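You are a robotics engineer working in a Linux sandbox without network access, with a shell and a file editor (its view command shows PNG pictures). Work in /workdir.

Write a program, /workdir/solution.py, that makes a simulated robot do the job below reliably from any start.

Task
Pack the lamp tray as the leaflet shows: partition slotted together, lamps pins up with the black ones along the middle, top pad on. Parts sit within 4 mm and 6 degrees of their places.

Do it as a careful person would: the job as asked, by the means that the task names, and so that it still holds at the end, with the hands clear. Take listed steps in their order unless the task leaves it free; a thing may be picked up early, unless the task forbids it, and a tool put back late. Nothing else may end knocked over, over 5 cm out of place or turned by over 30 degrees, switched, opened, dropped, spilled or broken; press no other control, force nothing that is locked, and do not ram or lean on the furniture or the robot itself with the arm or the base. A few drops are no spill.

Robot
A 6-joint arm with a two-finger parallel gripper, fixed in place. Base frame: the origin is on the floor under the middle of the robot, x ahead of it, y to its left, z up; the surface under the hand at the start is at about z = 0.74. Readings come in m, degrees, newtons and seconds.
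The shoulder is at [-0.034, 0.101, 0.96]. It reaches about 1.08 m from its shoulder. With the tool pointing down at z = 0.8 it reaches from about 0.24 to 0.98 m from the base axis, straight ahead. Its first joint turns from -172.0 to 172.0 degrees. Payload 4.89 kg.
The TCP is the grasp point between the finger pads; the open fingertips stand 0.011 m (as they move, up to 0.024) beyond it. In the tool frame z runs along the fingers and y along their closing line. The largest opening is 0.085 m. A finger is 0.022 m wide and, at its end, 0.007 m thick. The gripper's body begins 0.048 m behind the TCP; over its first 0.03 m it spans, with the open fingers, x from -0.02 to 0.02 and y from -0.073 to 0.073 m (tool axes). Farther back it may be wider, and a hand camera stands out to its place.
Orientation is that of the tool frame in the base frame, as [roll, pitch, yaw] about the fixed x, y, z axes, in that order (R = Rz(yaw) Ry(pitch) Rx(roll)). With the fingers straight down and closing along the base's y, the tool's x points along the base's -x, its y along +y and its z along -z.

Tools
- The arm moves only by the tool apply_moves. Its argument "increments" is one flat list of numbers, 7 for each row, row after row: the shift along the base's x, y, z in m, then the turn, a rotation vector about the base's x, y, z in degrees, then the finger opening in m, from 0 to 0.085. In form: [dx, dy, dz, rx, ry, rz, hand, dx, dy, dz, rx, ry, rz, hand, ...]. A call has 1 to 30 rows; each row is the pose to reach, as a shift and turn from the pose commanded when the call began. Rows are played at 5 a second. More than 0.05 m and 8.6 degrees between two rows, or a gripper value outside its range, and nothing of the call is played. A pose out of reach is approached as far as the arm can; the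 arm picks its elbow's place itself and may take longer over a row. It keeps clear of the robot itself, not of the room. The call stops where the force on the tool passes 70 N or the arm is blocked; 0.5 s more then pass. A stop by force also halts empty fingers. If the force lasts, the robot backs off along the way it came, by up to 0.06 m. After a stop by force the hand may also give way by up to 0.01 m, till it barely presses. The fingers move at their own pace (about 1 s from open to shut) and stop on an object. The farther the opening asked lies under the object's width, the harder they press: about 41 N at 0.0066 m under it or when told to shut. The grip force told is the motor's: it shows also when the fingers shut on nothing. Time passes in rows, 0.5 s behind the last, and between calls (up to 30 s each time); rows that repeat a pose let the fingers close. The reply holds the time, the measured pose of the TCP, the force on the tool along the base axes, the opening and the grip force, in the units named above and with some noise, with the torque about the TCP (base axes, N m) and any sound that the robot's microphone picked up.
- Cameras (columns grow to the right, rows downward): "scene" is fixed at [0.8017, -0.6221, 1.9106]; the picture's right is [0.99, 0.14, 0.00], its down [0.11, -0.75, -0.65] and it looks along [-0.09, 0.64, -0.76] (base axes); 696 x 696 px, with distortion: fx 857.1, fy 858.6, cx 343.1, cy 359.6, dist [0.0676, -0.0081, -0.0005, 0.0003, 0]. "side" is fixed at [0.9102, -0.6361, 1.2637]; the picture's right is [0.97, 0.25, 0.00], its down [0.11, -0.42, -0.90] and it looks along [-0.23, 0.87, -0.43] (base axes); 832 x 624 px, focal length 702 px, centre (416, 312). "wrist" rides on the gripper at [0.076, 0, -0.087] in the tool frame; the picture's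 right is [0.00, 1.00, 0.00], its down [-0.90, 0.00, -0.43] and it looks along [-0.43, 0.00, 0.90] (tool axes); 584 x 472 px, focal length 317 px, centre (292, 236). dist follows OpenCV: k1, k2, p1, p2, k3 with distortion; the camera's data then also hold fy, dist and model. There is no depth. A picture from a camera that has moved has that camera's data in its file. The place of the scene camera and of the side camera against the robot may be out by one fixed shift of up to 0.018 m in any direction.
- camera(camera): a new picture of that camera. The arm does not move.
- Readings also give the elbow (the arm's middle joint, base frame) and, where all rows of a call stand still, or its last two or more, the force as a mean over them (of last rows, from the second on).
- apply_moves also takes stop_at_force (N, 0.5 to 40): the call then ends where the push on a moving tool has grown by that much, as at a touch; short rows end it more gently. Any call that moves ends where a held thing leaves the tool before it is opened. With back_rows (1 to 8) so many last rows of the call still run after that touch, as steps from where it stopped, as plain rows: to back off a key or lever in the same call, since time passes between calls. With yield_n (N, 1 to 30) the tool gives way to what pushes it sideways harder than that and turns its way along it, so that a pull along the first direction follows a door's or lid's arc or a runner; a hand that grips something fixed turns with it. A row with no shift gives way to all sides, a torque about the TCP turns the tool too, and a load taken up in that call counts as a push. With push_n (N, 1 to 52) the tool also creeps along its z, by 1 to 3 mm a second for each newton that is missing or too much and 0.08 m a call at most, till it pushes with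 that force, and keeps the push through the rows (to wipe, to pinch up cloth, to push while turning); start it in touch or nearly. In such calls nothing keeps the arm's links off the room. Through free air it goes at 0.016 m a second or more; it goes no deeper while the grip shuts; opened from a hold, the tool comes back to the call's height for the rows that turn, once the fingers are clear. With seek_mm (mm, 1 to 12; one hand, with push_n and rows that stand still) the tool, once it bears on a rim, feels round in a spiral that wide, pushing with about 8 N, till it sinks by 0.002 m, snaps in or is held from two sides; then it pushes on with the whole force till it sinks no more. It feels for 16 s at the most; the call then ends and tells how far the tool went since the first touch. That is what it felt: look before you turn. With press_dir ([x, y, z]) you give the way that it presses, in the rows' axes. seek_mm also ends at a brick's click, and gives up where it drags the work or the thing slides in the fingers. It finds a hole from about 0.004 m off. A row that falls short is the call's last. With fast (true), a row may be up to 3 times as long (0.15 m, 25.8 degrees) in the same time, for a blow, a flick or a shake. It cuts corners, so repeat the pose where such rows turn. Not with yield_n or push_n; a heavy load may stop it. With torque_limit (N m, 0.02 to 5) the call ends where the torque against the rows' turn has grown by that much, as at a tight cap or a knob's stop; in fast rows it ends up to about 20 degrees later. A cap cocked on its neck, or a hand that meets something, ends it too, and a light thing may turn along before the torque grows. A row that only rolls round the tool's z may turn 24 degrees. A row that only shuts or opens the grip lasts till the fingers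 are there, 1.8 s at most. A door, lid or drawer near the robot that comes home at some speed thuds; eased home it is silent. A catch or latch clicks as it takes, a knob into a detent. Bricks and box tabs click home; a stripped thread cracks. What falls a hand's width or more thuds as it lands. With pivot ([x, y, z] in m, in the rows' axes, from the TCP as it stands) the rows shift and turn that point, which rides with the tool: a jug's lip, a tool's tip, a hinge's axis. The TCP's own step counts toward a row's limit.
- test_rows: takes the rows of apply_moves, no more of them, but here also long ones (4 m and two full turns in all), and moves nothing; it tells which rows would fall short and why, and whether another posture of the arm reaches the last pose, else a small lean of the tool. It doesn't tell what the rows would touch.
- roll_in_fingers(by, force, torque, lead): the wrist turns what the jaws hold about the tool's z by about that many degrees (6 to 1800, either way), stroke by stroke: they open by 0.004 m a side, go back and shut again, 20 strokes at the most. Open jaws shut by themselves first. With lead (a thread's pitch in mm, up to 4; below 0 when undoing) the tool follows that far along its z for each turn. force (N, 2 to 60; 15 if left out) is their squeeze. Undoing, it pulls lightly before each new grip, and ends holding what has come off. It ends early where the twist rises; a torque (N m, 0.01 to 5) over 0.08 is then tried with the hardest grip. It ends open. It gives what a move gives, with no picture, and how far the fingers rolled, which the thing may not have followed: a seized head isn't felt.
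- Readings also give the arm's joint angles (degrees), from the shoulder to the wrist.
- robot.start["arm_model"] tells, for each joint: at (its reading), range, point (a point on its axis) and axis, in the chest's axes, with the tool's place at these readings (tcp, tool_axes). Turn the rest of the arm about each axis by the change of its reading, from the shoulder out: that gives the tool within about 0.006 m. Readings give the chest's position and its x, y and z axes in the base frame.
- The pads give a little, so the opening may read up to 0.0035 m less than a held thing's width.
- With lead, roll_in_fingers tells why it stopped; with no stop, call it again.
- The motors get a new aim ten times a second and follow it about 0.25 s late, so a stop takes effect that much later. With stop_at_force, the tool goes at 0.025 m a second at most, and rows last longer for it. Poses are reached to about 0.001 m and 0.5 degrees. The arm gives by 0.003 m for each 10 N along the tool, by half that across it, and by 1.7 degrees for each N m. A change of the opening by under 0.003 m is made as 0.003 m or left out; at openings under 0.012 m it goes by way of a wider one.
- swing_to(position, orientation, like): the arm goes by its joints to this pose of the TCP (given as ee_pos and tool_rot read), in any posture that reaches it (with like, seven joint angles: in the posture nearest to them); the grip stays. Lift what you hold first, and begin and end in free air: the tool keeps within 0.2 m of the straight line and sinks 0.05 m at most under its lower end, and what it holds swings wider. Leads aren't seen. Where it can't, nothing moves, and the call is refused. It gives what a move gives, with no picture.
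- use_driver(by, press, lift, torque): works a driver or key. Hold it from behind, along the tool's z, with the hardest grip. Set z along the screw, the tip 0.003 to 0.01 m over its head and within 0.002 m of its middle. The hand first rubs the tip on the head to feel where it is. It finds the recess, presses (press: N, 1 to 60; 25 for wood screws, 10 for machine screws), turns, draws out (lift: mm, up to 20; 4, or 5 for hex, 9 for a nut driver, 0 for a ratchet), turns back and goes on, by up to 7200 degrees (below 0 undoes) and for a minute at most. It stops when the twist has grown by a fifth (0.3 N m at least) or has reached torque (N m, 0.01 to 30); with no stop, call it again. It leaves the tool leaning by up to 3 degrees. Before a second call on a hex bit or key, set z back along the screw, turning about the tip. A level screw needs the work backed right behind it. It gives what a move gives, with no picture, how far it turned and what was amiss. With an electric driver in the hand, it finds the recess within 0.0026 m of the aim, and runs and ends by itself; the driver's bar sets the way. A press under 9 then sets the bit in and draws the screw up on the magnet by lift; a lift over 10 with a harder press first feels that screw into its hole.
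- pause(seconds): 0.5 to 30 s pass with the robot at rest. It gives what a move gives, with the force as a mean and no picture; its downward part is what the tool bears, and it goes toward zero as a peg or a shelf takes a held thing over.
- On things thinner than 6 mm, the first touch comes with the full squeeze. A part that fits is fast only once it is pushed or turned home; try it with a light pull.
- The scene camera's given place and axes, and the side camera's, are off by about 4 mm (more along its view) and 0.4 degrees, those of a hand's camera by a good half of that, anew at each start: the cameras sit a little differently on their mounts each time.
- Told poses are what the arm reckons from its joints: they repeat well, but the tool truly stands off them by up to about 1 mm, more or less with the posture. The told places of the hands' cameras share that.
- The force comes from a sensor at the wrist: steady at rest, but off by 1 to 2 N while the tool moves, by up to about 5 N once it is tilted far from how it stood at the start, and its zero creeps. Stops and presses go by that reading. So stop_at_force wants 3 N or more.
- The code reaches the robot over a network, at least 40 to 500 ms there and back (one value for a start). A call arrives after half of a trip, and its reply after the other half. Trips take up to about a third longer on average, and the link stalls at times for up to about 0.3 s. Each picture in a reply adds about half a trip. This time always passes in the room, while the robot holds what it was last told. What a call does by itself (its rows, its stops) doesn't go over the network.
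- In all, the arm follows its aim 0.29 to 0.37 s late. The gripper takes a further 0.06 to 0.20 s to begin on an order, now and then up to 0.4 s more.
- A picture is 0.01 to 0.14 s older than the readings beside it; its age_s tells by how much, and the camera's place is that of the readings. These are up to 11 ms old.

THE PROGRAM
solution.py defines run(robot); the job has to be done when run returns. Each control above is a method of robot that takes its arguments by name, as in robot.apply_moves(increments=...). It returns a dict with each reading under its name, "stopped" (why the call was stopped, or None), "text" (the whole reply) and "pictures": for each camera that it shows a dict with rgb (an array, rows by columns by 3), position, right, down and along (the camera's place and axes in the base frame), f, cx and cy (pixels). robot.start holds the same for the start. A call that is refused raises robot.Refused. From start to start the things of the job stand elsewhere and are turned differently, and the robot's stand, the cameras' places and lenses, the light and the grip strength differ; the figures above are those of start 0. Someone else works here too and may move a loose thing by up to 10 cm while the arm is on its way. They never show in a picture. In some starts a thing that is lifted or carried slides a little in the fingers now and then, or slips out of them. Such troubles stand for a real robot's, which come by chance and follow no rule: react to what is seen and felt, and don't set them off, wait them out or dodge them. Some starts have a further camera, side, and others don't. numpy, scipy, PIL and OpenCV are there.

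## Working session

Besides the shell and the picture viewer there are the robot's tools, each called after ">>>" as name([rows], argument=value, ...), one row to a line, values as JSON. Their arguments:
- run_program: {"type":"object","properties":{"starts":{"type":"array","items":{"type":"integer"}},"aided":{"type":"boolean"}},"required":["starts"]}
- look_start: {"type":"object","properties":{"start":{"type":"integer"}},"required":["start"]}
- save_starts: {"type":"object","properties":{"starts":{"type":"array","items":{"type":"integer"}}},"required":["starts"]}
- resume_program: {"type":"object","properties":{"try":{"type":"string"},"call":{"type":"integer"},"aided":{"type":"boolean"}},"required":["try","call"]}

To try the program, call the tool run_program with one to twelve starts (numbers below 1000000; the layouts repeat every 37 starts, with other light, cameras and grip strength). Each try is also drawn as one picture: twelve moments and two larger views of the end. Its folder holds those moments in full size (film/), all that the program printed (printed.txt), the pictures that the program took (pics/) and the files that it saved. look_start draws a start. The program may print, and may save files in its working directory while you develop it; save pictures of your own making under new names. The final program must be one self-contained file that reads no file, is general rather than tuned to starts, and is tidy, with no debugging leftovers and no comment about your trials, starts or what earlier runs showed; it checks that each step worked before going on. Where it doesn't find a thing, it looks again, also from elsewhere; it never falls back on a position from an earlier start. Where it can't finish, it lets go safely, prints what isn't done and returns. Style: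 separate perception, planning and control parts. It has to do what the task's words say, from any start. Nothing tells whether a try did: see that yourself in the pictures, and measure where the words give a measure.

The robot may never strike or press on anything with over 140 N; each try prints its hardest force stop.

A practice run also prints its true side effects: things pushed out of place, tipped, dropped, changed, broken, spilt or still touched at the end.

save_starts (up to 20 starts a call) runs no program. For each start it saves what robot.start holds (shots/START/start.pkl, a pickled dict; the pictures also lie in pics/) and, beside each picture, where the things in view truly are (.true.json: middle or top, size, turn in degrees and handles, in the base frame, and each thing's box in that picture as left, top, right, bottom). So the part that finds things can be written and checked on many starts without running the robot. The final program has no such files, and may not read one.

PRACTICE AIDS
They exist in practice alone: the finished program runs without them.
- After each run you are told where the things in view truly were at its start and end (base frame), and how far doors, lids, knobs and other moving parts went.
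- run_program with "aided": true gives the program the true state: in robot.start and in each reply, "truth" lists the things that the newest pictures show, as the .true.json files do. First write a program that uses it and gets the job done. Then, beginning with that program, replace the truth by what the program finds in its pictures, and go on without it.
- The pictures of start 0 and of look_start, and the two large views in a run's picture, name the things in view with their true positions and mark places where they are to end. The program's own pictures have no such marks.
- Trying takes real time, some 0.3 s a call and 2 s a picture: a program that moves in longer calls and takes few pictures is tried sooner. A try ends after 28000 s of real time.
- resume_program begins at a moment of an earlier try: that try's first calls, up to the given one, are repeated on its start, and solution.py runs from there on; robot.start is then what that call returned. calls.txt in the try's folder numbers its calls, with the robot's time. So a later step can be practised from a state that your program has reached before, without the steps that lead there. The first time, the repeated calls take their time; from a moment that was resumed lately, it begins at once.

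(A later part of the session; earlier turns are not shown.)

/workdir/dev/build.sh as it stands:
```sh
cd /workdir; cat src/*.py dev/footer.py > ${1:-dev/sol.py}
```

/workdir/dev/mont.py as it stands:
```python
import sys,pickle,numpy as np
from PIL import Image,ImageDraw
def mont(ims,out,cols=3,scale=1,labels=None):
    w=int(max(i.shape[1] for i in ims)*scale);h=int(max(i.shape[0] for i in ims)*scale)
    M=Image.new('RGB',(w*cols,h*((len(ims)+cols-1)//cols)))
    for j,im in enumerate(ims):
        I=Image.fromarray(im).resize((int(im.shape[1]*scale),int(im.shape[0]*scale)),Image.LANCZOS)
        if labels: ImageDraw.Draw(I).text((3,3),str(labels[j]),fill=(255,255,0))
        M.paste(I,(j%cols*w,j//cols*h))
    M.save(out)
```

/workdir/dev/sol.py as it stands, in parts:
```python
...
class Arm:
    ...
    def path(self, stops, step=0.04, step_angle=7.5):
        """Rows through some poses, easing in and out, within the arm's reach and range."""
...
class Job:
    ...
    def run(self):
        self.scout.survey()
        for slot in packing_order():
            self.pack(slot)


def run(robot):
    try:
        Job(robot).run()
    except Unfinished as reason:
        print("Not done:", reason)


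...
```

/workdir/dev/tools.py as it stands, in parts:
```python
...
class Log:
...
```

```bash
cd /workdir && cat src/e_job.py
```

```text
# ======================================================================================
# The job
# ======================================================================================

BENCH_HEIGHT = 0.74
WORK_CENTRE, WORK_RADIUS = (0.7, 0.15), 0.65
CALIBRATION_VIEWS = ((-100, 0, 0, 0), (-50, 25, 0, 0), (0, 0, -0.03, -0.11), (0, 0, -0.03, 0.11),
                     (50, 25, 0, 0), (100, 0, 0, 0))


class Unfinished(Exception):
    """The job cannot be taken further."""


class Scout:
    """Takes the cameras to the things and keeps the record of the bench up to date."""

    def __init__(self, hand, bench):
        self.hand, self.arm, self.bench = hand, hand.arm, bench
        self.home, self.scene_offset = hand.tool, np.eye(4)
        self.veers = itertools.cycle((0, 25, -25))

    def view_of(self, target, span, slant=15.0, heading=None, tilt=0.0, opening=None):
        hand = self.hand
        if heading is None:
            heading = bearing(self.arm.outward(target))
        if opening is None or hand.cargo is not None:
            opening = hand.opening
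        pose = self.arm.viewpoint(target, heading, span, slant, opening, self.bench, tilt, hand.cargo)
        hand.travel(pose, self.bench, opening)
        return hand.look()

    def overview(self):
        """The scene camera's picture, with the arm out of its way, and the area to scan in it."""
        if distance(self.hand.tool, self.home) > 0.01:
            self.hand.travel(self.home, self.bench)
        view = self.hand.overlook("scene")
        view.pose = self.scene_offset @ view.pose
        return view, self.bench.height, WORK_CENTRE, WORK_RADIUS

    def sweep(self, hints):
        """Pictures of the whole bench from high up, beginning near the hinted poses."""
        stations, veer = self.arm.stations(self.bench.height), next(self.veers)
        first = [np.linalg.norm(stations - origin(hint), axis=1).argmin() for hint in hints]
        for index in dict.fromkeys([*first, *range(len(stations))]):
            station = stations[index]
            far = np.linalg.norm((station - self.arm.base)[:2]) > 0.9
            heading = bearing(self.arm.outward(station)) + veer
            yield self.view_of(station, 0.34, 10.0, heading, 25 * far, 0.06), self.bench.height, station, 0.4

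    # ---- the tray -----------------------------------------------------------------------

    def survey(self):
        """Find the leaflet and the tray, and calibrate the cameras on the tray."""
        bench = self.bench
        scene = self.overview()
        self.note_leaflet(scene)
        hints = poses(scan_tray(*scene))
        for _ in range(3):
            if self.search_tray(hints) and self.calibrate():
                break
        else:
            raise Unfinished("the tray was not found")
        scene = self.overview()
        seen = fit_shape(scene[0], TRAY, bench.tray.pose, (0, 1), (14, 9, 5, 3))
        say("scene offset", origin(bench.tray.pose) - origin(seen.pose), seen.support)
        if seen.good(0.4, 0.001):
            self.scene_offset = shift(*(origin(bench.tray.pose) - origin(seen.pose)))
            scene[0].pose = self.scene_offset @ scene[0].pose
            self.note_leaflet(scene)

    def note_leaflet(self, scene):
        for pose in poses(scan_leaflets(*scene))[:1]:
            self.bench.leaflet = Thing(LEAFLET, pose @ LEAFLET.LEAN)

    def search_tray(self, hints):
        for area in self.sweep(hints):
            for pose in poses(scan_tray(*area)):
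                fit = fit_shape(area[0], TRAY, pose, (0, 1, 2, 5), (12, 8, 5, 3, 2), sigmas=(0.005, 5))
                say("tray search", fit)
                if fit.good(0.55, 0.003):
                    self.bench.move_tray(upright((*fit.pose[:2, 3], self.bench.height), yaw_of(fit.pose)))
                    return True
        return False

    def calibrate(self):
        bench = self.bench
        target = origin(bench.tray.pose) + TRAY.HEIGHT * Z
        ahead = bearing(self.arm.outward(target))
        views = [self.view_of(target + place(turn(Z * (ahead + veer)), (forward, aside, 0)),
                              0.22, 12.0, ahead + veer, tilt, 0.06)
                 for veer, tilt, forward, aside in CALIBRATION_VIEWS]
        mount, tray, support = calibrate(views, bench.tray.pose, NOMINAL_MOUNT)
        say("calibrated", (inverse(NOMINAL_MOUNT) @ mount), tray, support)
        if support < 0.5:
            return False
        if tray[:3, 1] @ self.arm.outward(origin(tray)) < 0:
            tray = tray @ turn(Z * 180)
        self.hand.mount, bench.tray.pose, bench.height = mount, tray, tray[2, 3]
        return True

    def refresh_tray(self, view, reaches=(4, 3, 2)):
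        """Refit the tray in a picture; False if it is not seen where it was."""
        bench, hiders = self.bench, self.bench.contents()
        if self.hand.cargo is not None:
            hiders.append(Thing(self.hand.cargo.shape, view.tool @ self.hand.cargo.pose))
        fit = fit_shape(view, TRAY, bench.tray.pose, ON_BENCH, reaches, hiders, (0.003, 2.0))
        say("tray", inverse(bench.tray.pose) @ fit.pose, fit.support, fit.spread)
        if fit.support > 0.6:
            bench.tray.pose = fit.pose
        return fit.support > 0.6

    def find_tray(self):
        """Look for the tray where it was, then everywhere."""
        for _ in range(3):
            view = self.view_of(origin(self.bench.tray.pose), 0.27, 8.0)
            if self.refresh_tray(view, (10, 6, 3, 2)):
                return
            self.search_tray([self.bench.tray.pose] + poses(scan_tray(*self.overview())))
        raise Unfinished("the tray was not found again")

    # ---- loose parts --------------------------------------------------------------------

    def find(self, shape):
        """A loose part of this shape, closely measured, or None."""
        finder = {Strip: self.find_strip, Lamp: self.find_lamp, Pad: self.find_pad}
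        return finder[type(shape)](shape)

    def note_rack(self, view, pose):
        """Record the rack if the strips that should still be in it are seen at a pose."""
        bench = self.bench
        strips, supports = check_rack(view, pose, bench.racked)
        say("rack", pose, supports)
        if min(supports) < 0.5:
            return False
        bench.rack = Thing(RACK, pose)
        bench.loose = [thing for thing in bench.loose if not isinstance(thing.shape, Strip)] + strips
        return True

    def search_rack(self):
        bench = self.bench
        scene = self.overview()
        hints = spot_racks(*scene, [bench.tray.pose] + poses(scan_pad(*scene))[:1], bench.racked)
        for area in self.sweep(hints[:2]):
            likely = [pose for pose in spot_racks(*area, [bench.tray.pose], bench.racked)[:6]
                      if np.mean(check_rack(area[0], pose, bench.racked)[1]) > 0.45]
            for middle in map(origin, likely[:1]):
                view = self.view_of(middle, 0.3, 10.0, opening=0.08)
                if any(self.note_rack(view, pose) for pose in
                       spot_racks(view, bench.height, middle, 0.1, [], bench.racked)[:3]):
                    return True
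        return False

    def find_strip(self, strip):
        bench = self.bench
        if bench.rack is None and not self.search_rack():
            return None
        rack = bench.rack.pose
        guess = rack @ shift(0, bench.racked[-1][1], RACK.FLOOR)
        ahead = bearing(self.arm.outward(origin(guess)))
        heading = ahead + wrap(yaw_of(guess) - ahead, 180)
        near_end = origin(guess) - turn(Z * heading)[:3, 0] * strip.length / 2 + strip.HEIGHT * Z
        for span, veer in ((0.17, 0), (0.2, 15), (0.2, -15)):
            view = self.view_of(near_end, span, 0.0, heading + veer, opening=0.04)
            hits = scan_strips(view, bench.racked, bench.height + RACK.FLOOR, origin(rack), 0.015,
                               yaw_of(rack) + np.arange(-4, 5))
            if any(self.note_rack(view, pose @ shift(z=-RACK.FLOOR)) for pose in poses(hits)[:1]):
                part = bench.of_shape(strip)[-1]
                fit = fit_strip(view, strip, part.pose, bench.things(but=part))
                say("strip", fit)
                if fit.good(0.6):
                    part.pose = fit.pose
                    return part
        bench.rack = None
        return None

    def note_lamps(self, view, height, centre, radius):
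        bench = self.bench
        for lamp in LAMPS.values():
            for pose in spot_lamps(view, lamp, height, centre, radius, [bench.tray]):
                if not bench.taken(origin(pose)):
                    bench.forget_lamps(pose, 0.04)
                    bench.loose.append(Thing(lamp, pose))

    def search_lamps(self, lamp):
        view, *area = self.overview()
        hints = [pose for pose, score in scan_lamps(view, lamp.colour, *area)
                 if score > 0.6 and not self.bench.taken(origin(pose))]
        for area in self.sweep(hints[:4]):
            self.note_lamps(*area)
            if self.bench.of_shape(lamp):
                return True
        return False

    def find_lamp(self, lamp):
        bench = self.bench
        if not bench.of_shape(lamp) and not self.search_lamps(lamp):
            return None
        guess = min(bench.of_shape(lamp), key=lambda thing: distance(thing.pose, bench.tray.pose)).pose
        ahead = bearing(self.arm.outward(origin(guess)))
        for slant, veer in ((17.0, 0), (25.0, 0), (20.0, 60), (20.0, -60)):
            view = self.view_of(origin(guess) + lamp.HEIGHT * Z, 0.15, slant, ahead + veer,
                                opening=hold_of(lamp).approach)
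            bench.forget_lamps(guess, 0.03)
            self.note_lamps(view, bench.height, origin(guess), 0.2)
            near = [thing for thing in bench.of_shape(lamp) if distance(thing.pose, guess) < 0.03]
            if not near and slant > 17.0:
                return None
            for part in near:
                pins, strength = find_pins(view, lamp, part.pose)
                say("lamp", part.pose, pins, strength)
                part.pose = upright(origin(part.pose), yaw_of(pins))
                if strength > CLEAR:
                    return part
        return None

    def note_pad(self, view, *area):
        for pose in poses(scan_pad(view, *area)):
            fit = fit_shape(view, PAD, pose)
            say("pad", fit)
            if fit.good(0.6):
                self.bench.loose.append(Thing(PAD, fit.pose))
                return True
        return False

    def find_pad(self, pad):
        bench = self.bench
        if not bench.of_shape(pad):
            if not any(self.note_pad(*area) for area in self.sweep(poses(scan_pad(*self.overview())))):
                return None
        guess = bench.of_shape(pad)[0]
        view = self.view_of(origin(guess.pose), 0.25, 15.0, opening=0.05)
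        bench.loose.remove(guess)
        return bench.of_shape(pad)[0] if self.note_pad(view, bench.height, origin(guess.pose), 0.15) else None

    def refresh_held_pad(self, view):
        cargo = self.hand.cargo
        fit = fit_shape(view, PAD, view.tool @ cargo.pose, ANY_WAY, (16, 12, 8, 5, 3, 2), frame=view.tool)
        say("in hand", inverse(view.tool @ cargo.pose) @ fit.pose, fit.support, fit.spread)
        if fit.good():
            cargo.pose = inverse(view.tool) @ fit.pose

    def still_there(self, part):
        """A last look from above a part, which also refines its place."""
        free = (0, 1) if isinstance(part.shape, Lamp) else ON_BENCH
        fit = fit_shape(self.hand.look(), part.shape, part.pose, free, (5, 3, 2),
                        self.bench.things(but=part), (0.002, 1.0))
        say("above", inverse(part.pose) @ fit.pose, fit.support, fit.spread)
        return fit.support > 0.4 and distance(fit.pose, part.pose) < 0.003

    # ---- packed parts -------------------------------------------------------------------

    def slot_views(self, slot):
        """Pictures of a slot from several sides."""
        seat = self.bench.tray.pose @ slot.pose
        ahead = bearing(self.arm.outward(origin(seat)))
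        if isinstance(slot.shape, Strip):
            across = ahead + wrap(yaw_of(seat) + 90 - ahead, 180)
            for veer in (0, 30, -30):
                yield self.view_of(origin(seat) + Strip.HEIGHT * Z, 0.19, 33.0, across + veer, opening=0.08)
        elif isinstance(slot.shape, Lamp):
            heading = bearing(-self.hand.tool[:3, 0])
            for veer in (heading - ahead, 0, 60, -60):
                yield self.view_of(origin(seat) + Lamp.HEIGHT * Z, 0.165, 20.0, ahead + veer)
        else:
            for veer in (0, 45, -45):
                yield self.view_of(origin(seat), 0.22, 15.0, ahead + veer, opening=0.06)

    def look_into(self, slot):
        """The part that is in a slot, or None; one that seems out of place is looked at again."""
        bench, shape, sightings = self.bench, slot.shape, []
        for view in self.slot_views(slot):
            self.refresh_tray(view)
            seat = bench.tray.pose @ slot.pose
            if isinstance(shape, Strip):
                pose, strength = find_top_edge(view, shape, seat)
            elif isinstance(shape, Lamp):
                pose, strength = find_pins(view, shape, seat, 0.004)
            else:
                fit = fit_packed_pad(view, seat, bench.things())
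                pose, strength = fit.pose, fit.support * fit.good(0.7)
            say("packed", shape.name, inverse(seat) @ pose, strength)
            if strength > CLEAR and slot.holds(inverse(bench.tray.pose) @ pose):
                return Thing(shape, pose)
            sightings.append((strength, Thing(shape, pose)))
        strength, part = max(sightings, key=lambda sighting: sighting[0])
        return part if strength > CLEAR else None


class Job:
    """Packs one part after the other, and tries again where a step did not work."""

    ATTEMPTS = 6

    def __init__(self, robot):
        self.hand, self.bench = Hand(robot), Bench(BENCH_HEIGHT)
        self.arm = self.hand.arm
        self.scout = Scout(self.hand, self.bench)

    def pick(self, part, transfer):
        hand, bench, hold = self.hand, self.bench, hold_of(part.shape)
        take = part.pose @ transfer.take
        hand.travel(self.arm.drawn_in(raised(take, 0.06)), bench, hold.approach)
        if not self.scout.still_there(part):
            return False
        hand.settle(raised(take, 0.03), 0.001)
        if hand.feel_to(take, 0.005) > 0.003:
            hand.withdraw()
            return False
        hand.set_fingers(0.0)
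        say("gripped", hand.width)
        if not hold.width - 0.002 < hand.width < hold.approach - 0.005:
            hand.set_fingers(hold.approach)
            hand.withdraw()
            return False
        in_hand = inverse(transfer.grip) @ transfer.take @ inverse(hand.tool) @ part.pose
        hand.cargo = Thing(part.shape, shift(y=-in_hand[1, 3]) @ in_hand)
        bench.loose = [thing for thing in bench.loose if thing is not part]
        hand.withdraw()
        return True

    def seated_tool(self, transfer):
        return self.bench.tray.pose @ transfer.seat @ inverse(self.hand.cargo.pose)

    def take_aim(self, transfer):
        """From above the slot, look at where the tray stands."""
        hand = self.hand
        back = 0.045 if isinstance(hand.cargo.shape, Strip) else 0.0
        hand.travel(raised(self.seated_tool(transfer), LIFT) @ shift(back), self.bench)
        if hand.cargo.shape is PAD:
            self.scout.refresh_held_pad(hand.look())
            hand.settle(raised(self.seated_tool(transfer), HOVER))
            hand.feel_to(raised(self.seated_tool(transfer), 0.012))
            view = hand.look()
            self.scout.refresh_held_pad(view)
            found = self.scout.refresh_tray(view)
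            hand.slide(raised(self.seated_tool(transfer), HOVER))
        else:
            found = self.scout.refresh_tray(hand.look())
        if not found:
            say("LOSTTRAY")
            self.scout.find_tray()

    def lower(self, transfer, offset):
        """Lower the part into its slot; True if it went all the way."""
        hand, hold = self.hand, hold_of(self.hand.cargo.shape)
        goal = shift(*place(turn(Z * yaw_of(self.bench.tray.pose @ transfer.seat)), offset)) \
            @ self.seated_tool(transfer)
        hand.travel(raised(goal, LIFT), self.bench)
        hand.settle(raised(goal, HOVER), hold.tolerance)
        short = hand.feel_to(goal)
        say("lowered", short, hand.reading["force"], hand.reading["torque"])
        if 0.007 < short < hold.snug:
            short = hand.feel_to(goal, force=15.0)
            say("pushed", short, hand.reading["force"], hand.reading["torque"])
        if short > 0.003:
            say("SHORT", round(short * 1000))
        if short < hold.slack:
            return True
        hand.slide(raised(goal, LIFT))
        return False

    def put(self, transfer):
        for offset in AIM_OFFSETS:
            self.take_aim(transfer)
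            if self.lower(transfer, offset):
                self.hand.let_go()
                self.hand.withdraw()
                return True
        return False

    def put_back(self, part):
        hand = self.hand
        goal = part.pose @ inverse(hand.cargo.pose)
        hand.travel(self.arm.drawn_in(raised(goal, LIFT)), self.bench)
        hand.settle(self.arm.drawn_in(raised(goal, 0.04)))
        hand.feel_to(self.arm.drawn_in(goal))
        hand.let_go()
        hand.withdraw()

    def move(self, part, slot):
        """Take a part to its slot; False if it could not be picked up."""
        transfer = plan_transfer(self.arm, self.bench, part, slot, self.hand.tool)
        if transfer is None:
            raise Unfinished("a %s is out of reach" % slot.shape.name)
        try:
            if not self.pick(part, transfer):
                say("NOPICK", slot.shape.name)
                return False
            if not self.hand.holds_firmly() or not self.put(transfer):
                say("PUTBACK", slot.shape.name)
                self.put_back(part)
        except Slipped:
            say("SLIPPED", slot.shape.name + " %.0f %.0f" % (1e3 * distance(self.hand.tool, part.pose @ transfer.take), 1e3 * distance(self.hand.tool, self.bench.tray.pose @ transfer.seat @ transfer.grip)), self.hand.tool)
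            self.hand.look()
            spot = origin(self.hand.tool) * (1, 1, 0) + self.bench.height * Z
            for veer in (-70, 0, 70):
                self.scout.view_of(spot, 0.27, 8.0, bearing(self.arm.outward(spot)) + veer, 20, opening=0.08)
            if _CFG.get("stop") and len(_DONE) >= _CFG["stop"]:
                raise Unfinished("dev stop")
        return True

    def pack(self, slot):
        bench, in_slot = self.bench, None
        for _ in range(self.ATTEMPTS):
            part = in_slot or self.scout.find(slot.shape)
            if part is None:
                say("NOTFOUND", slot.shape.name)
                continue
            if self.move(part, slot) or in_slot:
                in_slot = self.scout.look_into(slot)
                if in_slot is not None and slot.holds(inverse(bench.tray.pose) @ in_slot.pose):
                    bench.packed.append(slot)
                    return
                say("AGAIN" if in_slot is None else "REGRIP", slot.shape.name)
        raise Unfinished("a %s could not be put into its place" % slot.shape.name)

    def run(self):
        self.scout.survey()
        for slot in packing_order():
            self.pack(slot)


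def run(robot):
    try:
        Job(robot).run()
    except Unfinished as reason:
        print("Not done:", reason)
```

```bash
cd /workdir && cat dev/footer.py dev/tools.py dev/multi.py dev/show.py dev/ends.py; cat dev/inject.json; ls runs | tail -30
```

```text
# DEV ONLY
import pickle as _pk, time as _tm, copy as _cp, traceback as _tb
_LOG = []
_JOB = [None]
def _fmt(a):
    if isinstance(a, np.ndarray) and a.shape == (4, 4):
        r = Rotation.from_matrix(a[:3, :3]).as_rotvec(degrees=True)
        return "[%.1f %.1f %.1f | %.1f %.1f %.1f]" % (*(a[:3, 3] * 1e3), *r)
    if isinstance(a, (float, np.floating)):
        return "%.4f" % a
    if isinstance(a, Thing): return a.shape.name + _fmt(a.pose)
    if isinstance(a, Fit): return "Fit(%s %.2f %.2fmm)" % (_fmt(a.pose), a.support, a.spread * 1e3)
    if isinstance(a, (list, tuple)): return "(" + " ".join(map(_fmt, a)) + ")"
    return str(a)
_EV = []
def say(*a):
    if str(a[0]).isupper(): _EV.append(" ".join(map(_fmt, a[:2])))
    print("   ", *map(_fmt, a))
import os as _os, json as _js, sys as _sys
_K = int(_os.getcwd().split("start")[-1]) if "start" in _os.getcwd() else 0
_RNG = np.random.default_rng(_K)
_CFG = _js.load(open("/workdir/dev/inject.json")) if _os.path.exists("/workdir/dev/inject.json") else {}
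_CFG = _CFG if _K >= 900000 else {}
_DONE = set()
def _inject(name, kw):
    """practice only (start numbers from 900000): let the part go in mid-carry"""
    j = _JOB[0]
    if name != "apply_moves" or not _CFG or j is None or j.hand.cargo is None: return False
    f = _sys._getframe(2); names = []
    while f: names.append(f.f_code.co_name); f = f.f_back
    n = len(j.bench.packed)
    slots = _CFG["slots"][_K % len(_CFG["slots"])]
    if "travel" not in names or "take_aim" not in names or n in _DONE or n not in slots: return False
    _DONE.add(n)
    rows = np.array(kw["increments"]).reshape(-1, 7)
    r = int(_RNG.uniform(*_CFG["share"]) * len(rows))
    rows[r:, 6] = j.hand.width + 0.006
    rows = rows[:r + 4]
    kw["increments"] = rows.ravel().tolist()
    say("INJECT", j.hand.cargo.shape.name, r, origin(j.hand.tool) + rows[min(r + 1, len(rows) - 1), :3])
    return True
_run = run
def run(robot):
    count = [0]
    class Spy:
        start = robot.start
        Refused = robot.Refused
        def __getattr__(self, name):
            def call(**kw):
                count[0] += 1
                dropped = _inject(name, kw)
                o = getattr(robot, name)(**kw)
                if dropped:
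                    count[0] += 1
                    o = robot.apply_moves(increments=[0, 0, 0, 0, 0, 0, 0.0])
                if name == "camera":
                    j = _JOB[0]; b = j.bench
                    pic = o["pictures"][kw["camera"]]
                    _LOG.append(dict(call=count[0], camera=kw["camera"], meta={k: v for k, v in pic.items() if k != "rgb"},
                        png=cv2.imencode(".png", pic["rgb"])[1], reading={k: v for k, v in j.hand.reading.items() if k not in ("pictures", "text")},
                        mount=j.hand.mount, cargo=j.hand.cargo and (j.hand.cargo.shape.name, j.hand.cargo.pose),
                        things=b and [(t.shape.name, t.pose) for t in b.things()], packed=b and len(b.packed), truth=o.get("truth")))
                    print("PIC", len(_LOG) - 1, "call", count[0], kw["camera"], "t", j.hand.reading["time"])
                elif o.get("stopped"):
                    print("STOP call", count[0], o["stopped"][:90], o["ee_pos"], o["force"], o["torque"], o["width"])
                elif "sound" in o.get("text", "") or "heard" in o.get("text", ""):
                    print("SOUND call", count[0], o["text"][-200:])
                return o
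            return call
    init = Job.__init__
    def spy_init(self, r):
        init(self, r); _JOB[0] = self
    Job.__init__ = spy_init
    t0 = _tm.process_time()
    try:
        _run(Spy())
    except Exception:
        print(_tb.format_exc())
    finally:
        Job.__init__ = init
        _pk.dump(_LOG, open("log.pkl", "wb"))
        print(" " * 3000)
        print("SUMMARY packed", len(_JOB[0].bench.packed), "events", _EV)
        print("cpu", _tm.process_time() - t0, "calls", count[0], "pics", len(_LOG))
import subprocess;subprocess.run(['bash','/workdir/dev/build.sh'])
import pickle,json,time,re,glob
from sol import *
from mont import mont
np.set_printoptions(precision=4,suppress=True,linewidth=200)
def start(i):
    s=pickle.load(open(f'/workdir/shots/{i}/start.pkl','rb'));t=json.load(open(f'/workdir/shots/{i}/pics/000_scene.true.json'))['things']
    return s,t
def canvas(v,k=1): return cv2.resize(np.clip(v.rgb,0,255).astype(np.uint8),None,fx=k,fy=k,interpolation=cv2.INTER_CUBIC)
def dots(im,v,P,col=(255,0,0),k=1):
    for u in v.project(P):
        if abs(u).max()<2000: cv2.circle(im,tuple(np.round(((u+.5)*k-.5)*16).astype(int).tolist()),8,col,-1,cv2.LINE_AA,4)
def draw(im,v,shape,pose,col=(255,0,0),k=1):
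    dots(im,v,place(pose,shape.outline(place(inverse(pose),v.eye))[:,:3]),col,k)
SHAPES={s.name:s for s in (TRAY,PAD,RACK,LEAFLET,LONG_STRIP,SHORT_STRIP,*LAMPS.values())}
from sol import _fmt as fmt
class Log:
    def __init__(s,n,k="*"):
        s.dir=glob.glob(f'/workdir/runs/{n:03d}_start{k}')[0];s.L=pickle.load(open(s.dir+'/log.pkl','rb'))
    def __len__(s): return len(s.L)
    def view(s,i,mount=None):
        e=s.L[i];pic=dict(e['meta'],rgb=cv2.imdecode(e['png'],1))
        if e['camera']!='wrist': return View(pic,told_camera_pose(pic))
        tool=told_camera_pose(pic)@inverse(NOMINAL_MOUNT);tool[:3,3]=e['reading']['ee_pos']
        return View(pic,tool@(e['mount'] if mount is None else mount),tool,float(np.clip(e['reading']['width'],0,.085)))
    def things(s,i): return [Thing(SHAPES[n],p) for n,p in s.L[i]['things'] or []]
    def cargo(s,i):
        c=s.L[i]['cargo'];return c and Thing(SHAPES[c[0]],c[1])
    def show(s,idx,out='v/a.png',cols=3,scale=1,overlay=False):
        ims=[]
        for i in idx:
            v=s.view(i);im=canvas(v)
            if overlay:
                for t in s.things(i):
                    if len(t.shape.edges) or isinstance(t.shape,Lamp): draw(im,v,t.shape,t.pose)
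                c=s.cargo(i)
                if c and v.tool is not None: draw(im,v,c.shape,v.tool@c.pose,(0,255,255))
            ims.append(im)
        mont(ims,'/workdir/'+out,cols,scale,labels=list(idx))
import sys
from tools import *
ims=[];lab=[];ov='o' in sys.argv
for a in sys.argv[1:]:
    if a=='o': continue
    n,st,idx=a.split('/');L=Log(int(n),st)
    for i in map(int,idx.split(',')):
        v=L.view(i);im=canvas(v)
        if ov:
            for t in L.things(i):
                if len(t.shape.edges) or isinstance(t.shape,Lamp): draw(im,v,t.shape,t.pose)
            c=L.cargo(i)
            if c and v.tool is not None: draw(im,v,c.shape,v.tool@c.pose,(0,255,255))
        if im.shape[0]!=472: im=cv2.resize(im,(int(im.shape[1]*472/im.shape[0]),472))
        ims.append(im);lab.append(f'{n}/{st}/{i}')
mont(ims,'/workdir/v/a.png',3 if len(ims)<10 else 4,1 if len(ims)<10 else .75,labels=lab)
import sys
from tools import *
a=sys.argv[1:];ov='o' in a;a=[int(x) for x in a if x!='o']
Log(a[0],a[1]).show(a[2:],overlay=ov,cols=3 if len(a)<12 else 4,scale=1 if len(a)<12 else .75)
import sys
from tools import *
n=int(sys.argv[1]);ims=[];lab=[]
for d in sorted(glob.glob(f'/workdir/runs/{n:03d}_start*')):
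    k=d.split('start')[-1];L=Log(n,k);i=len(L)-1;v=L.view(i);tray=L.things(i)[0].pose
    xs,ys=np.meshgrid(np.arange(-.135,.135,.0007),np.arange(.1,-.1,-.0007))
    P=place(tray,np.dstack([xs,ys,np.full_like(xs,.05)]))
    ims.append(np.clip(v.at('colour',P),0,255).astype(np.uint8));lab.append(k)
mont(ims,'/workdir/v/a.png',4,1,labels=lab)
{"slots": [[5,6,7,8],[7,8,9,10],[9,10,11,12],[11,12,13,14],[6,8,13,14],[8,10,13,15]], "share": [0.15, 0.85], "stop": 3}
010_start40
010_start43
010_start47
010_start48
010_start49
010_start50
010_start51
010_start52
010_start53
010_start54
010_start55
010_start56
011_start900000
011_start900001
011_start900002
011_start900003
011_start900004
011_start900005
011_start900006
011_start900007
011_start900008
011_start900009
012_start900010
012_start900011
012_start900012
012_start900013
012_start900014
012_start900015
012_start900016
012_start900017
```

```bash
cd /workdir && for d in runs/012_*; do echo "== $d"; grep -n -A8 "INJECT" $d/printed.txt | grep -v "^--" | cut -c1-170 | grep -E "INJECT|PIC|SLIPPED"; grep SUMMARY $d/printed.txt | cut -c1-400; done
```

```text
== runs/012_start900010
98:    INJECT white lamp 4 [0.61075821 0.22599059 0.89355629]
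99-    SLIPPED white lamp 223 93 [662.1 244.8 894.5 | 40.5 175.3 -0.3]
100-PIC 41 call 169 wrist t 364.2
101-PIC 42 call 171 wrist t 367.2
102-PIC 43 call 173 wrist t 371.7
103-PIC 44 call 175 wrist t 376.1
104-PIC 45 call 177 wrist t 378.6
144:    INJECT white lamp 11 [0.76338688 0.17036263 0.89530035]
145-    SLIPPED white lamp 439 90 [763.3 170.2 895.0 | 41.7 -175.1 -0.3]
146-PIC 59 call 236 wrist t 499.4
147-PIC 60 call 238 wrist t 504.0
148-PIC 61 call 240 wrist t 508.4
149-PIC 62 call 242 wrist t 512.9
150-PIC 63 call 244 wrist t 515.3
202:    INJECT white lamp 8 [0.56472278 0.22233766 0.89549889]
203-    SLIPPED white lamp 318 90 [564.4 222.3 895.4 | -42.3 174.9 -0.2]
204-PIC 82 call 339 wrist t 711.9
205-PIC 83 call 341 wrist t 716.4
206-PIC 84 call 343 wrist t 720.8
207-PIC 85 call 345 wrist t 725.2
210:SUMMARY packed 13 events ['SHORT 4', 'INJECT white lamp', 'SLIPPED white lamp 223 93', 'AGAIN white lamp', 'INJECT white lamp', 'SLIPPED white lamp 439 90', 'INJECT w
SUMMARY packed 13 events ['SHORT 4', 'INJECT white lamp', 'SLIPPED white lamp 223 93', 'AGAIN white lamp', 'INJECT white lamp', 'SLIPPED white lamp 439 90', 'INJECT white lamp', 'SLIPPED white lamp 318 90']
== runs/012_start900011
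123:    INJECT white lamp 4 [0.84744984 0.21609595 0.89315646]
124-    SLIPPED white lamp 270 89 [867.5 158.2 893.7 | -15.8 179.2 0.0]
125-PIC 52 call 216 wrist t 452.2
126-PIC 53 call 218 wrist t 456.4
127-PIC 54 call 220 wrist t 460.8
128-PIC 55 call 222 wrist t 465.2
129-PIC 56 call 224 wrist t 467.7
169:    INJECT black lamp 2 [0.71002856 0.27217985 0.89234324]
170-    SLIPPED black lamp 150 98 [731.3 233.7 893.4 | -8.6 -179.7 0.3]
171-PIC 70 call 282 wrist t 583.3
172-PIC 71 call 284 wrist t 587.0
173-PIC 72 call 286 wrist t 591.4
174-PIC 73 call 288 wrist t 595.8
175-PIC 74 call 290 wrist t 598.2
231:    INJECT white lamp 8 [0.67178756 0.20085009 0.89530076]
232-    SLIPPED white lamp 331 89 [672.1 200.9 894.3 | 4.9 179.3 -0.2]
233-PIC 96 call 379 wrist t 778.3
234-PIC 97 call 381 wrist t 782.1
235-PIC 98 call 383 wrist t 786.5
236-PIC 99 call 385 wrist t 791.0
239:SUMMARY packed 13 events ['INJECT white lamp', 'SLIPPED white lamp 270 89', 'AGAIN white lamp', 'INJECT black lamp', 'SLIPPED black lamp 150 98', 'AGAIN black lamp', 
SUMMARY packed 13 events ['INJECT white lamp', 'SLIPPED white lamp 270 89', 'AGAIN white lamp', 'INJECT black lamp', 'SLIPPED black lamp 150 98', 'AGAIN black lamp', 'NOTFOUND black lamp', 'INJECT white lamp', 'SLIPPED white lamp 331 89']
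== runs/012_start900012
89:    INJECT white lamp 7 [0.5761611  0.2736027  0.89571429]
90-    SLIPPED white lamp 136 90 [578.9 271.1 896.0 | -25.8 -177.9 -0.0]
91-PIC 37 call 150 wrist t 363.6
92-PIC 38 call 152 wrist t 367.4
93-PIC 39 call 154 wrist t 372.4
94-PIC 40 call 156 wrist t 377.4
95-PIC 41 call 158 wrist t 380.4
122:    INJECT white lamp 4 [0.63818359 0.26358262 0.89527701]
123-    SLIPPED white lamp 206 90 [633.4 254.8 896.0 | 21.3 -178.7 -0.0]
124-PIC 50 call 194 wrist t 460.4
125-PIC 51 call 196 wrist t 465.0
126-PIC 52 call 198 wrist t 470.1
127-PIC 53 call 200 wrist t 475.1
128-PIC 54 call 202 wrist t 478.1
160:    INJECT white lamp 3 [0.56247536 0.39687554 0.89246738]
161-    SLIPPED white lamp 141 189 [583.3 370.6 892.9 | -12.9 179.5 0.3]
162-PIC 65 call 242 wrist t 568.0
163-PIC 66 call 244 wrist t 572.2
164-PIC 67 call 246 wrist t 577.2
165-PIC 68 call 248 wrist t 582.2
168:SUMMARY packed 7 events ['INJECT white lamp', 'SLIPPED white lamp 136 90', 'REGRIP white lamp', 'INJECT white lamp', 'SLIPPED white lamp 206 90', 'AGAIN white lamp', 
SUMMARY packed 7 events ['INJECT white lamp', 'SLIPPED white lamp 136 90', 'REGRIP white lamp', 'INJECT white lamp', 'SLIPPED white lamp 206 90', 'AGAIN white lamp', 'INJECT white lamp', 'SLIPPED white lamp 141 189']
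== runs/012_start900013
159:    INJECT white lamp 11 [0.77215014 0.1385544  0.89540098]
160-    SLIPPED white lamp 372 90 [772.3 138.8 895.2 | -53.6 -171.6 -0.1]
161-PIC 57 call 270 wrist t 553.5
162-PIC 58 call 272 wrist t 556.3
163-PIC 59 call 274 wrist t 560.6
164-PIC 60 call 276 wrist t 564.9
165-PIC 61 call 278 wrist t 567.3
425:SUMMARY packed 7 events ['SHORT 38', 'SHORT 34', 'SHORT 33', 'SHORT 34', 'SHORT 35', 'SHORT 35', 'PUTBACK long strip', 'AGAIN long strip', 'SHORT 5', 'INJECT white la
SUMMARY packed 7 events ['SHORT 38', 'SHORT 34', 'SHORT 33', 'SHORT 34', 'SHORT 35', 'SHORT 35', 'PUTBACK long strip', 'AGAIN long strip', 'SHORT 5', 'INJECT white lamp', 'SLIPPED white lamp 372 90', 'AGAIN white lamp', 'SHORT 60', 'SHORT 59', 'SHORT 59', 'SHORT 58', 'SHORT 53', 'SHORT 53', 'PUTBACK white lamp', 'AGAIN white lamp', 'SHORT 53', 'SHORT 53', 'SHORT 53', 'SHORT 52', 'SHORT 53', 'SHORT
== runs/012_start900014
134:    INJECT black lamp 2 [0.61900835 0.07907965 0.89314721]
135-    SLIPPED black lamp 180 90 [659.1 111.1 894.0 | -10.2 179.4 -0.3]
136-PIC 55 call 238 wrist t 473.3
137-PIC 56 call 240 wrist t 477.2
138-PIC 57 call 242 wrist t 481.4
139-PIC 58 call 244 wrist t 485.6
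140-PIC 59 call 246 wrist t 487.8
169:    INJECT black lamp 6 [0.67580586 0.08878011 0.89405555]
170-    SLIPPED black lamp 312 91 [710.7 82.2 895.3 | -12.9 179.4 0.2]
171-PIC 69 call 286 wrist t 564.1
172-PIC 70 call 288 wrist t 568.3
173-PIC 71 call 290 wrist t 572.5
174-PIC 72 call 292 wrist t 576.8
175-PIC 73 call 294 wrist t 579.0
206:    INJECT black lamp 11 [0.75599824 0.04750567 0.89420133]
207-    SLIPPED black lamp 448 90 [755.7 47.5 894.0 | -36.0 176.1 0.9]
208-PIC 85 call 340 wrist t 667.4
209-PIC 86 call 342 wrist t 672.0
210-PIC 87 call 344 wrist t 676.1
211-PIC 88 call 346 wrist t 680.3
214:SUMMARY packed 11 events ['INJECT black lamp', 'SLIPPED black lamp 180 90', 'AGAIN black lamp', 'INJECT black lamp', 'SLIPPED black lamp 312 91', 'AGAIN black lamp', 
SUMMARY packed 11 events ['INJECT black lamp', 'SLIPPED black lamp 180 90', 'AGAIN black lamp', 'INJECT black lamp', 'SLIPPED black lamp 312 91', 'AGAIN black lamp', 'INJECT black lamp', 'SLIPPED black lamp 448 90']
== runs/012_start900015
178:    INJECT black lamp 8 [0.77622904 0.05178507 0.89481121]
179-    SLIPPED black lamp 369 91 [781.4 40.8 895.9 | 44.9 -174.2 0.2]
180-PIC 71 call 296 wrist t 664.2
181-PIC 72 call 298 wrist t 669.7
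182-PIC 73 call 300 wrist t 674.5
183-PIC 74 call 302 wrist t 679.3
184-PIC 75 call 304 wrist t 682.1
372:SUMMARY packed 12 events ['SLIPPED white lamp 29 267', 'AGAIN white lamp', 'INJECT black lamp', 'SLIPPED black lamp 369 91', 'AGAIN black lamp', 'NOTFOUND black lamp'
SUMMARY packed 12 events ['SLIPPED white lamp 29 267', 'AGAIN white lamp', 'INJECT black lamp', 'SLIPPED black lamp 369 91', 'AGAIN black lamp', 'NOTFOUND black lamp', 'NOTFOUND black lamp', 'NOTFOUND black lamp', 'NOTFOUND black lamp', 'NOTFOUND black lamp', 'NOTFOUND black lamp']
== runs/012_start900016
SUMMARY packed 1 events ['SLIPPED long strip 82 281', 'AGAIN long strip', 'NOTFOUND long strip', 'SHORT 14', 'AGAIN long strip', 'NOTFOUND long strip', 'NOTFOUND long strip', 'NOTFOUND long strip']
== runs/012_start900017
125:    INJECT white lamp 10 [0.92441988 0.209765   0.89540012]
126-    SLIPPED white lamp 390 91 [924.6 209.4 895.7 | 109.8 -142.6 -0.1]
127-PIC 50 call 209 wrist t 444.3
128-PIC 51 call 212 wrist t 451.2
129-PIC 52 call 214 wrist t 455.7
130-PIC 53 call 216 wrist t 460.1
131-PIC 54 call 218 wrist t 462.6
393:SUMMARY packed 8 events ['INJECT white lamp', 'SLIPPED white lamp 390 91', 'AGAIN white lamp', 'SHORT 56', 'SHORT 57', 'SHORT 55', 'SHORT 57', 'SHORT 56', 'SHORT 57',
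SUMMARY packed 8 events ['INJECT white lamp', 'SLIPPED white lamp 390 91', 'AGAIN white lamp', 'SHORT 56', 'SHORT 57', 'SHORT 55', 'SHORT 57', 'SHORT 56', 'SHORT 57', 'PUTBACK white lamp', 'AGAIN white lamp', 'SHORT 56', 'SHORT 56', 'SHORT 57', 'SHORT 55', 'SHORT 57', 'SHORT 56', 'PUTBACK white lamp', 'AGAIN white lamp', 'SHORT 57', 'SHORT 56', 'SHORT 57', 'SHORT 56', 'SHORT 56', 'SHORT 56', 'PUTB
```

View /workdir/start0/pics/000_scene.png

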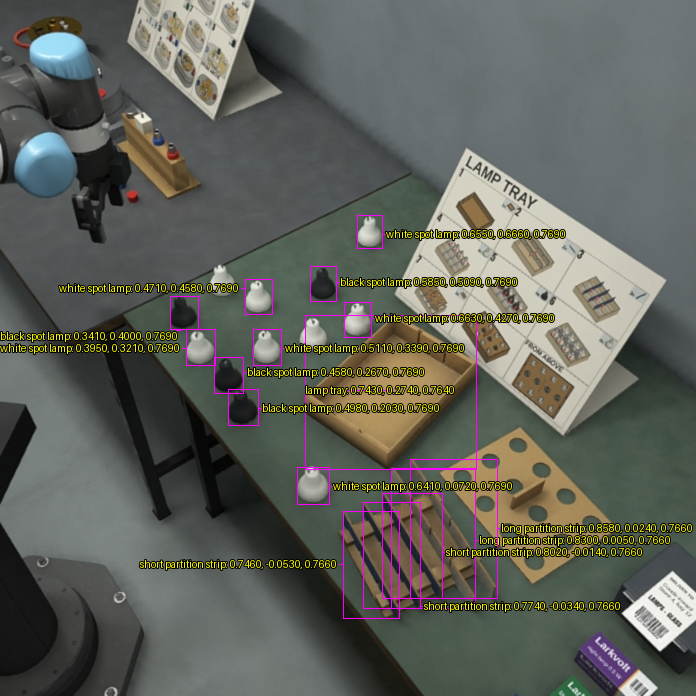

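```bash
cd /workdir && python3 dev/multi.py 12/900010/43,61,84 12/900011/54,72,98 12/900012/39,52,67 12/900013/59 12/900014/57,71,87 12/900015/73 12/900017/52
```

```text
(no output)
```

View /workdir/v/a.png

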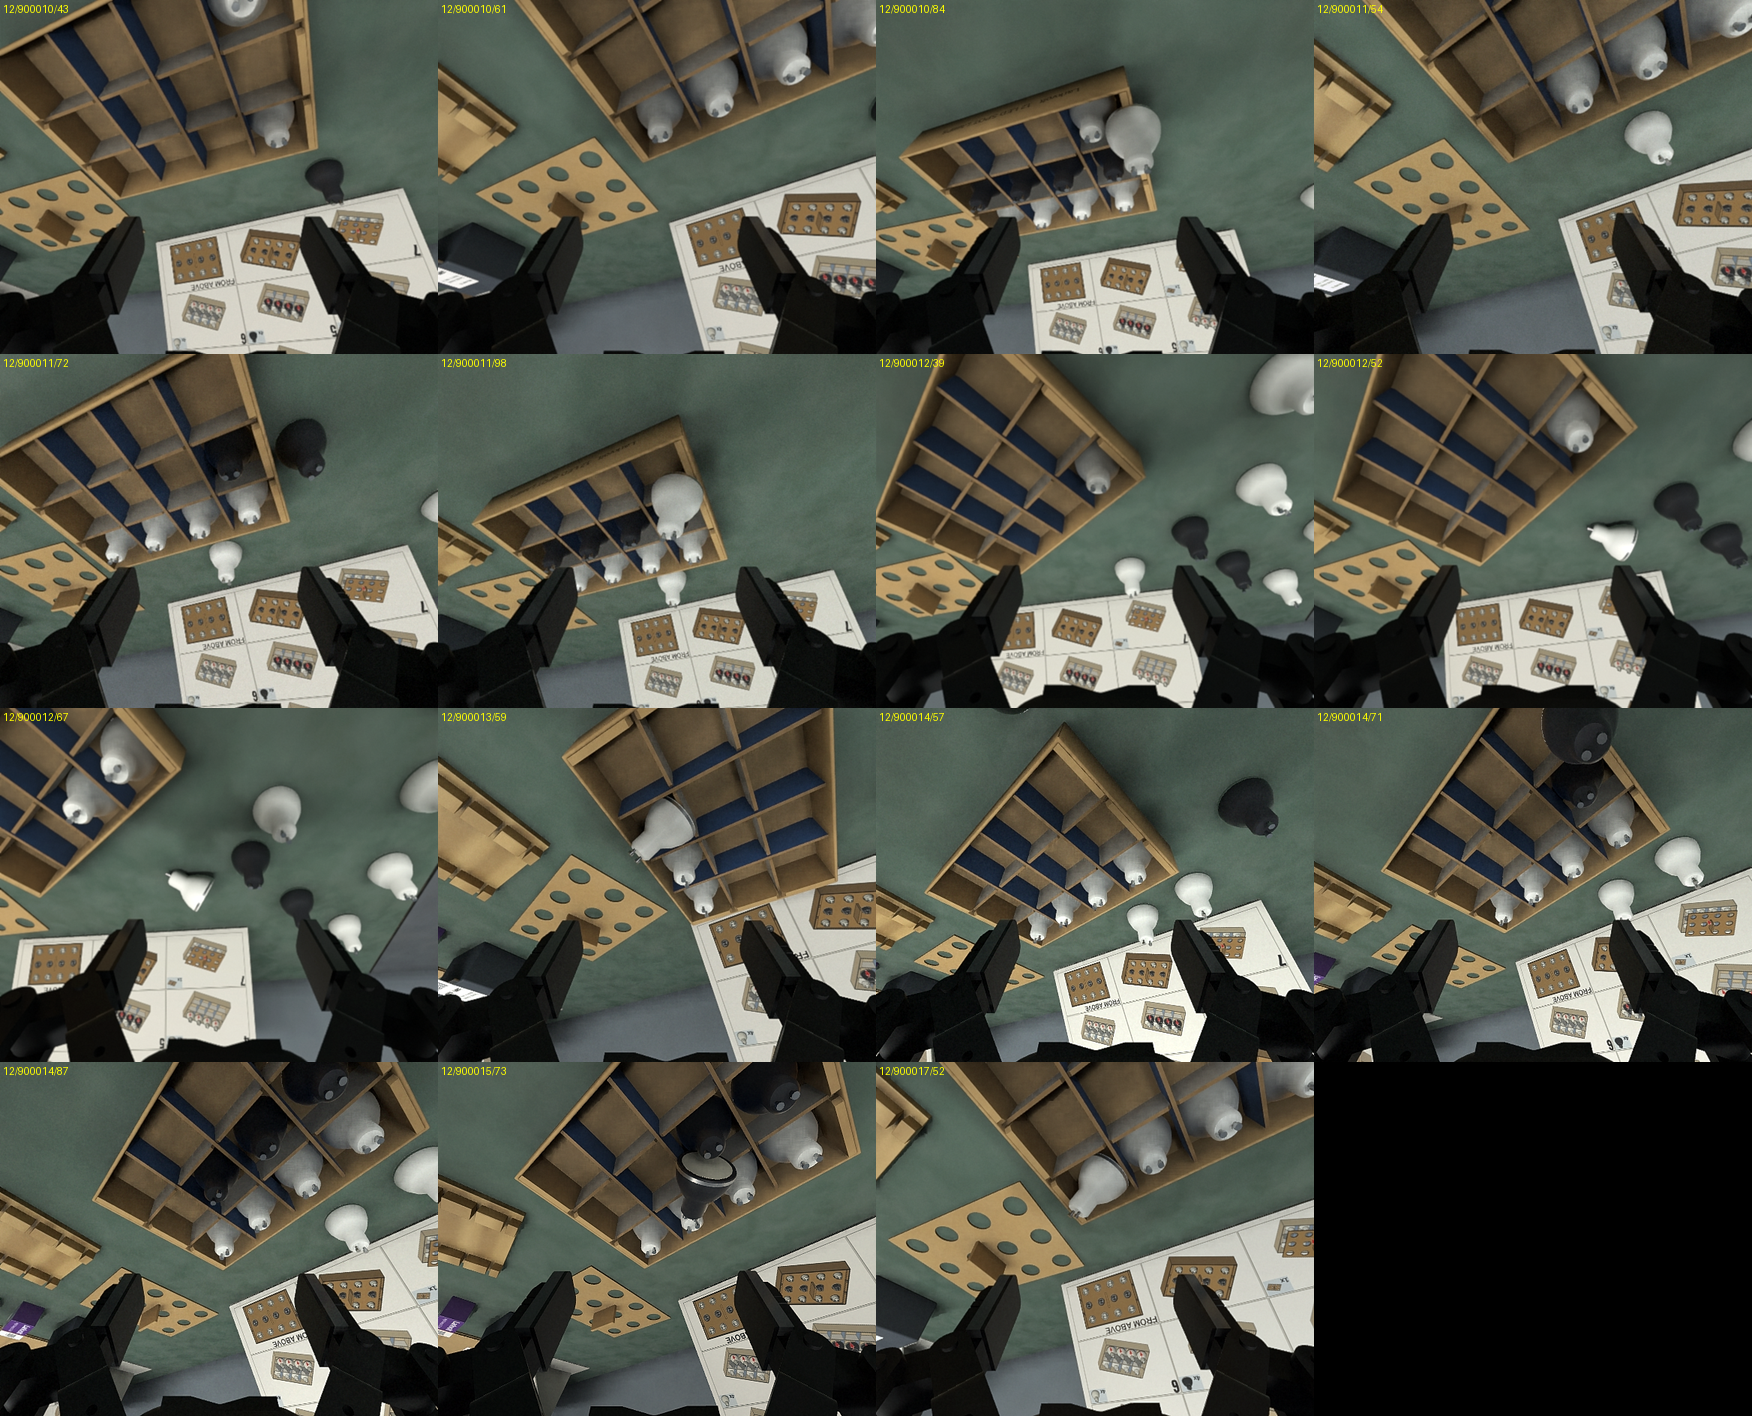

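```bash
cd /workdir
python3 - <<'E'
import sys; sys.path.insert(0,'dev')
from tools import *
a=[]
for k in range(900000,900010):
    L=Log(11,k); a.append(f"11/{k}/{len(L)-2}")
print(' '.join(a))
import subprocess; subprocess.run(['python3','dev/multi.py',*a])
E
grep -v "^ *$" runs/012_start900016/printed.txt | cut -c1-150 | sed -n 22,62p
```

```text
11/900000/16 11/900001/20 11/900002/24 11/900003/39 11/900004/32 11/900005/16 11/900006/16 11/900007/20 11/900008/24 11/900009/39
    gripped 0.0027
PIC 14 call 33 wrist t 60.7
    tray [0.1 -0.0 0.0 | 0.0 0.0 0.0] 0.9794 0.0000
    lowered 0.0007 (-0.4000 0.1000 0.1000) (-0.0200 -0.0300 -0.0300)
PIC 15 call 42 wrist t 81.2
    tray [-0.1 -0.2 0.0 | 0.0 0.0 -0.2] 0.9862 0.0000
    packed long strip [0.0 0.0 -0.5 | -0.0 -0.2 0.0] 0.8000
PIC 16 call 44 wrist t 85.3
    rack [884.4 -237.7 740.2 | 0.0 0.0 -45.0] (1.0000 0.9412 0.9259 0.9712)
    strip Fit([908.3 -213.1 748.2 | 0.0 0.0 -45.6] 0.97 0.11mm)
PIC 17 call 46 wrist t 87.4
    above [0.3 0.1 0.0 | 0.0 0.0 0.0] 0.9255 0.0003
    gripped 0.0027
STOP call 51 stopped in row 6: the held thing left the tool; the commanded pose is now the measured one [0.9077, -0.213, 0.8695] [0.0, 0.2, -0.1] [-0.
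    SLIPPED long strip 82 281 [907.9 -213.0 869.3 | 69.9 165.8 -0.1]
PIC 18 call 53 wrist t 99.3
PIC 19 call 55 wrist t 102.4
PIC 20 call 57 wrist t 106.6
PIC 21 call 59 wrist t 110.8
PIC 22 call 61 wrist t 114.0
    tray [-0.0 -0.1 0.0 | 0.0 0.0 0.0] 0.7009 0.0001
    packed long strip [-0.0 0.0 -0.5 | -0.0 -5.0 0.0] 0.0400
PIC 23 call 63 wrist t 116.6
    tray [-0.1 -0.2 0.0 | 0.0 0.0 0.0] 0.9088 0.0000
    packed long strip [0.0 0.0 25.0 | -0.0 0.2 -0.0] 0.0100
PIC 24 call 65 wrist t 120.1
    tray [0.0 0.0 0.0 | 0.0 0.0 -0.0] 0.8633 0.0000
    packed long strip [-0.0 0.0 4.0 | -0.0 -5.0 0.0] 0.0000
    AGAIN long strip
PIC 25 call 67 wrist t 123.4
    rack [884.4 -235.7 740.2 | 0.0 0.0 -45.0] (1.0000 0.9608 0.8627 0.9286)
    strip Fit([917.4 -220.6 748.2 | 0.0 0.0 -44.4] 0.93 10.00mm)
PIC 26 call 69 wrist t 125.4
    rack [884.4 -237.7 740.2 | 0.0 0.0 -45.0] (0.9111 0.9634 0.9375 0.9231)
    strip Fit([917.0 -220.1 748.2 | 0.0 0.0 -44.3] 0.92 10.00mm)
PIC 27 call 71 wrist t 128.1
    rack [884.4 -237.7 740.2 | 0.0 0.0 -45.0] (0.9091 0.9444 0.9333 0.9444)
    strip Fit([910.8 -214.1 748.2 | 0.0 0.0 -44.2] 0.94 0.51mm)
    NOTFOUND long strip
PIC 28 call 73 scene t 131.8
PIC 29 call 75 wrist t 137.1
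```

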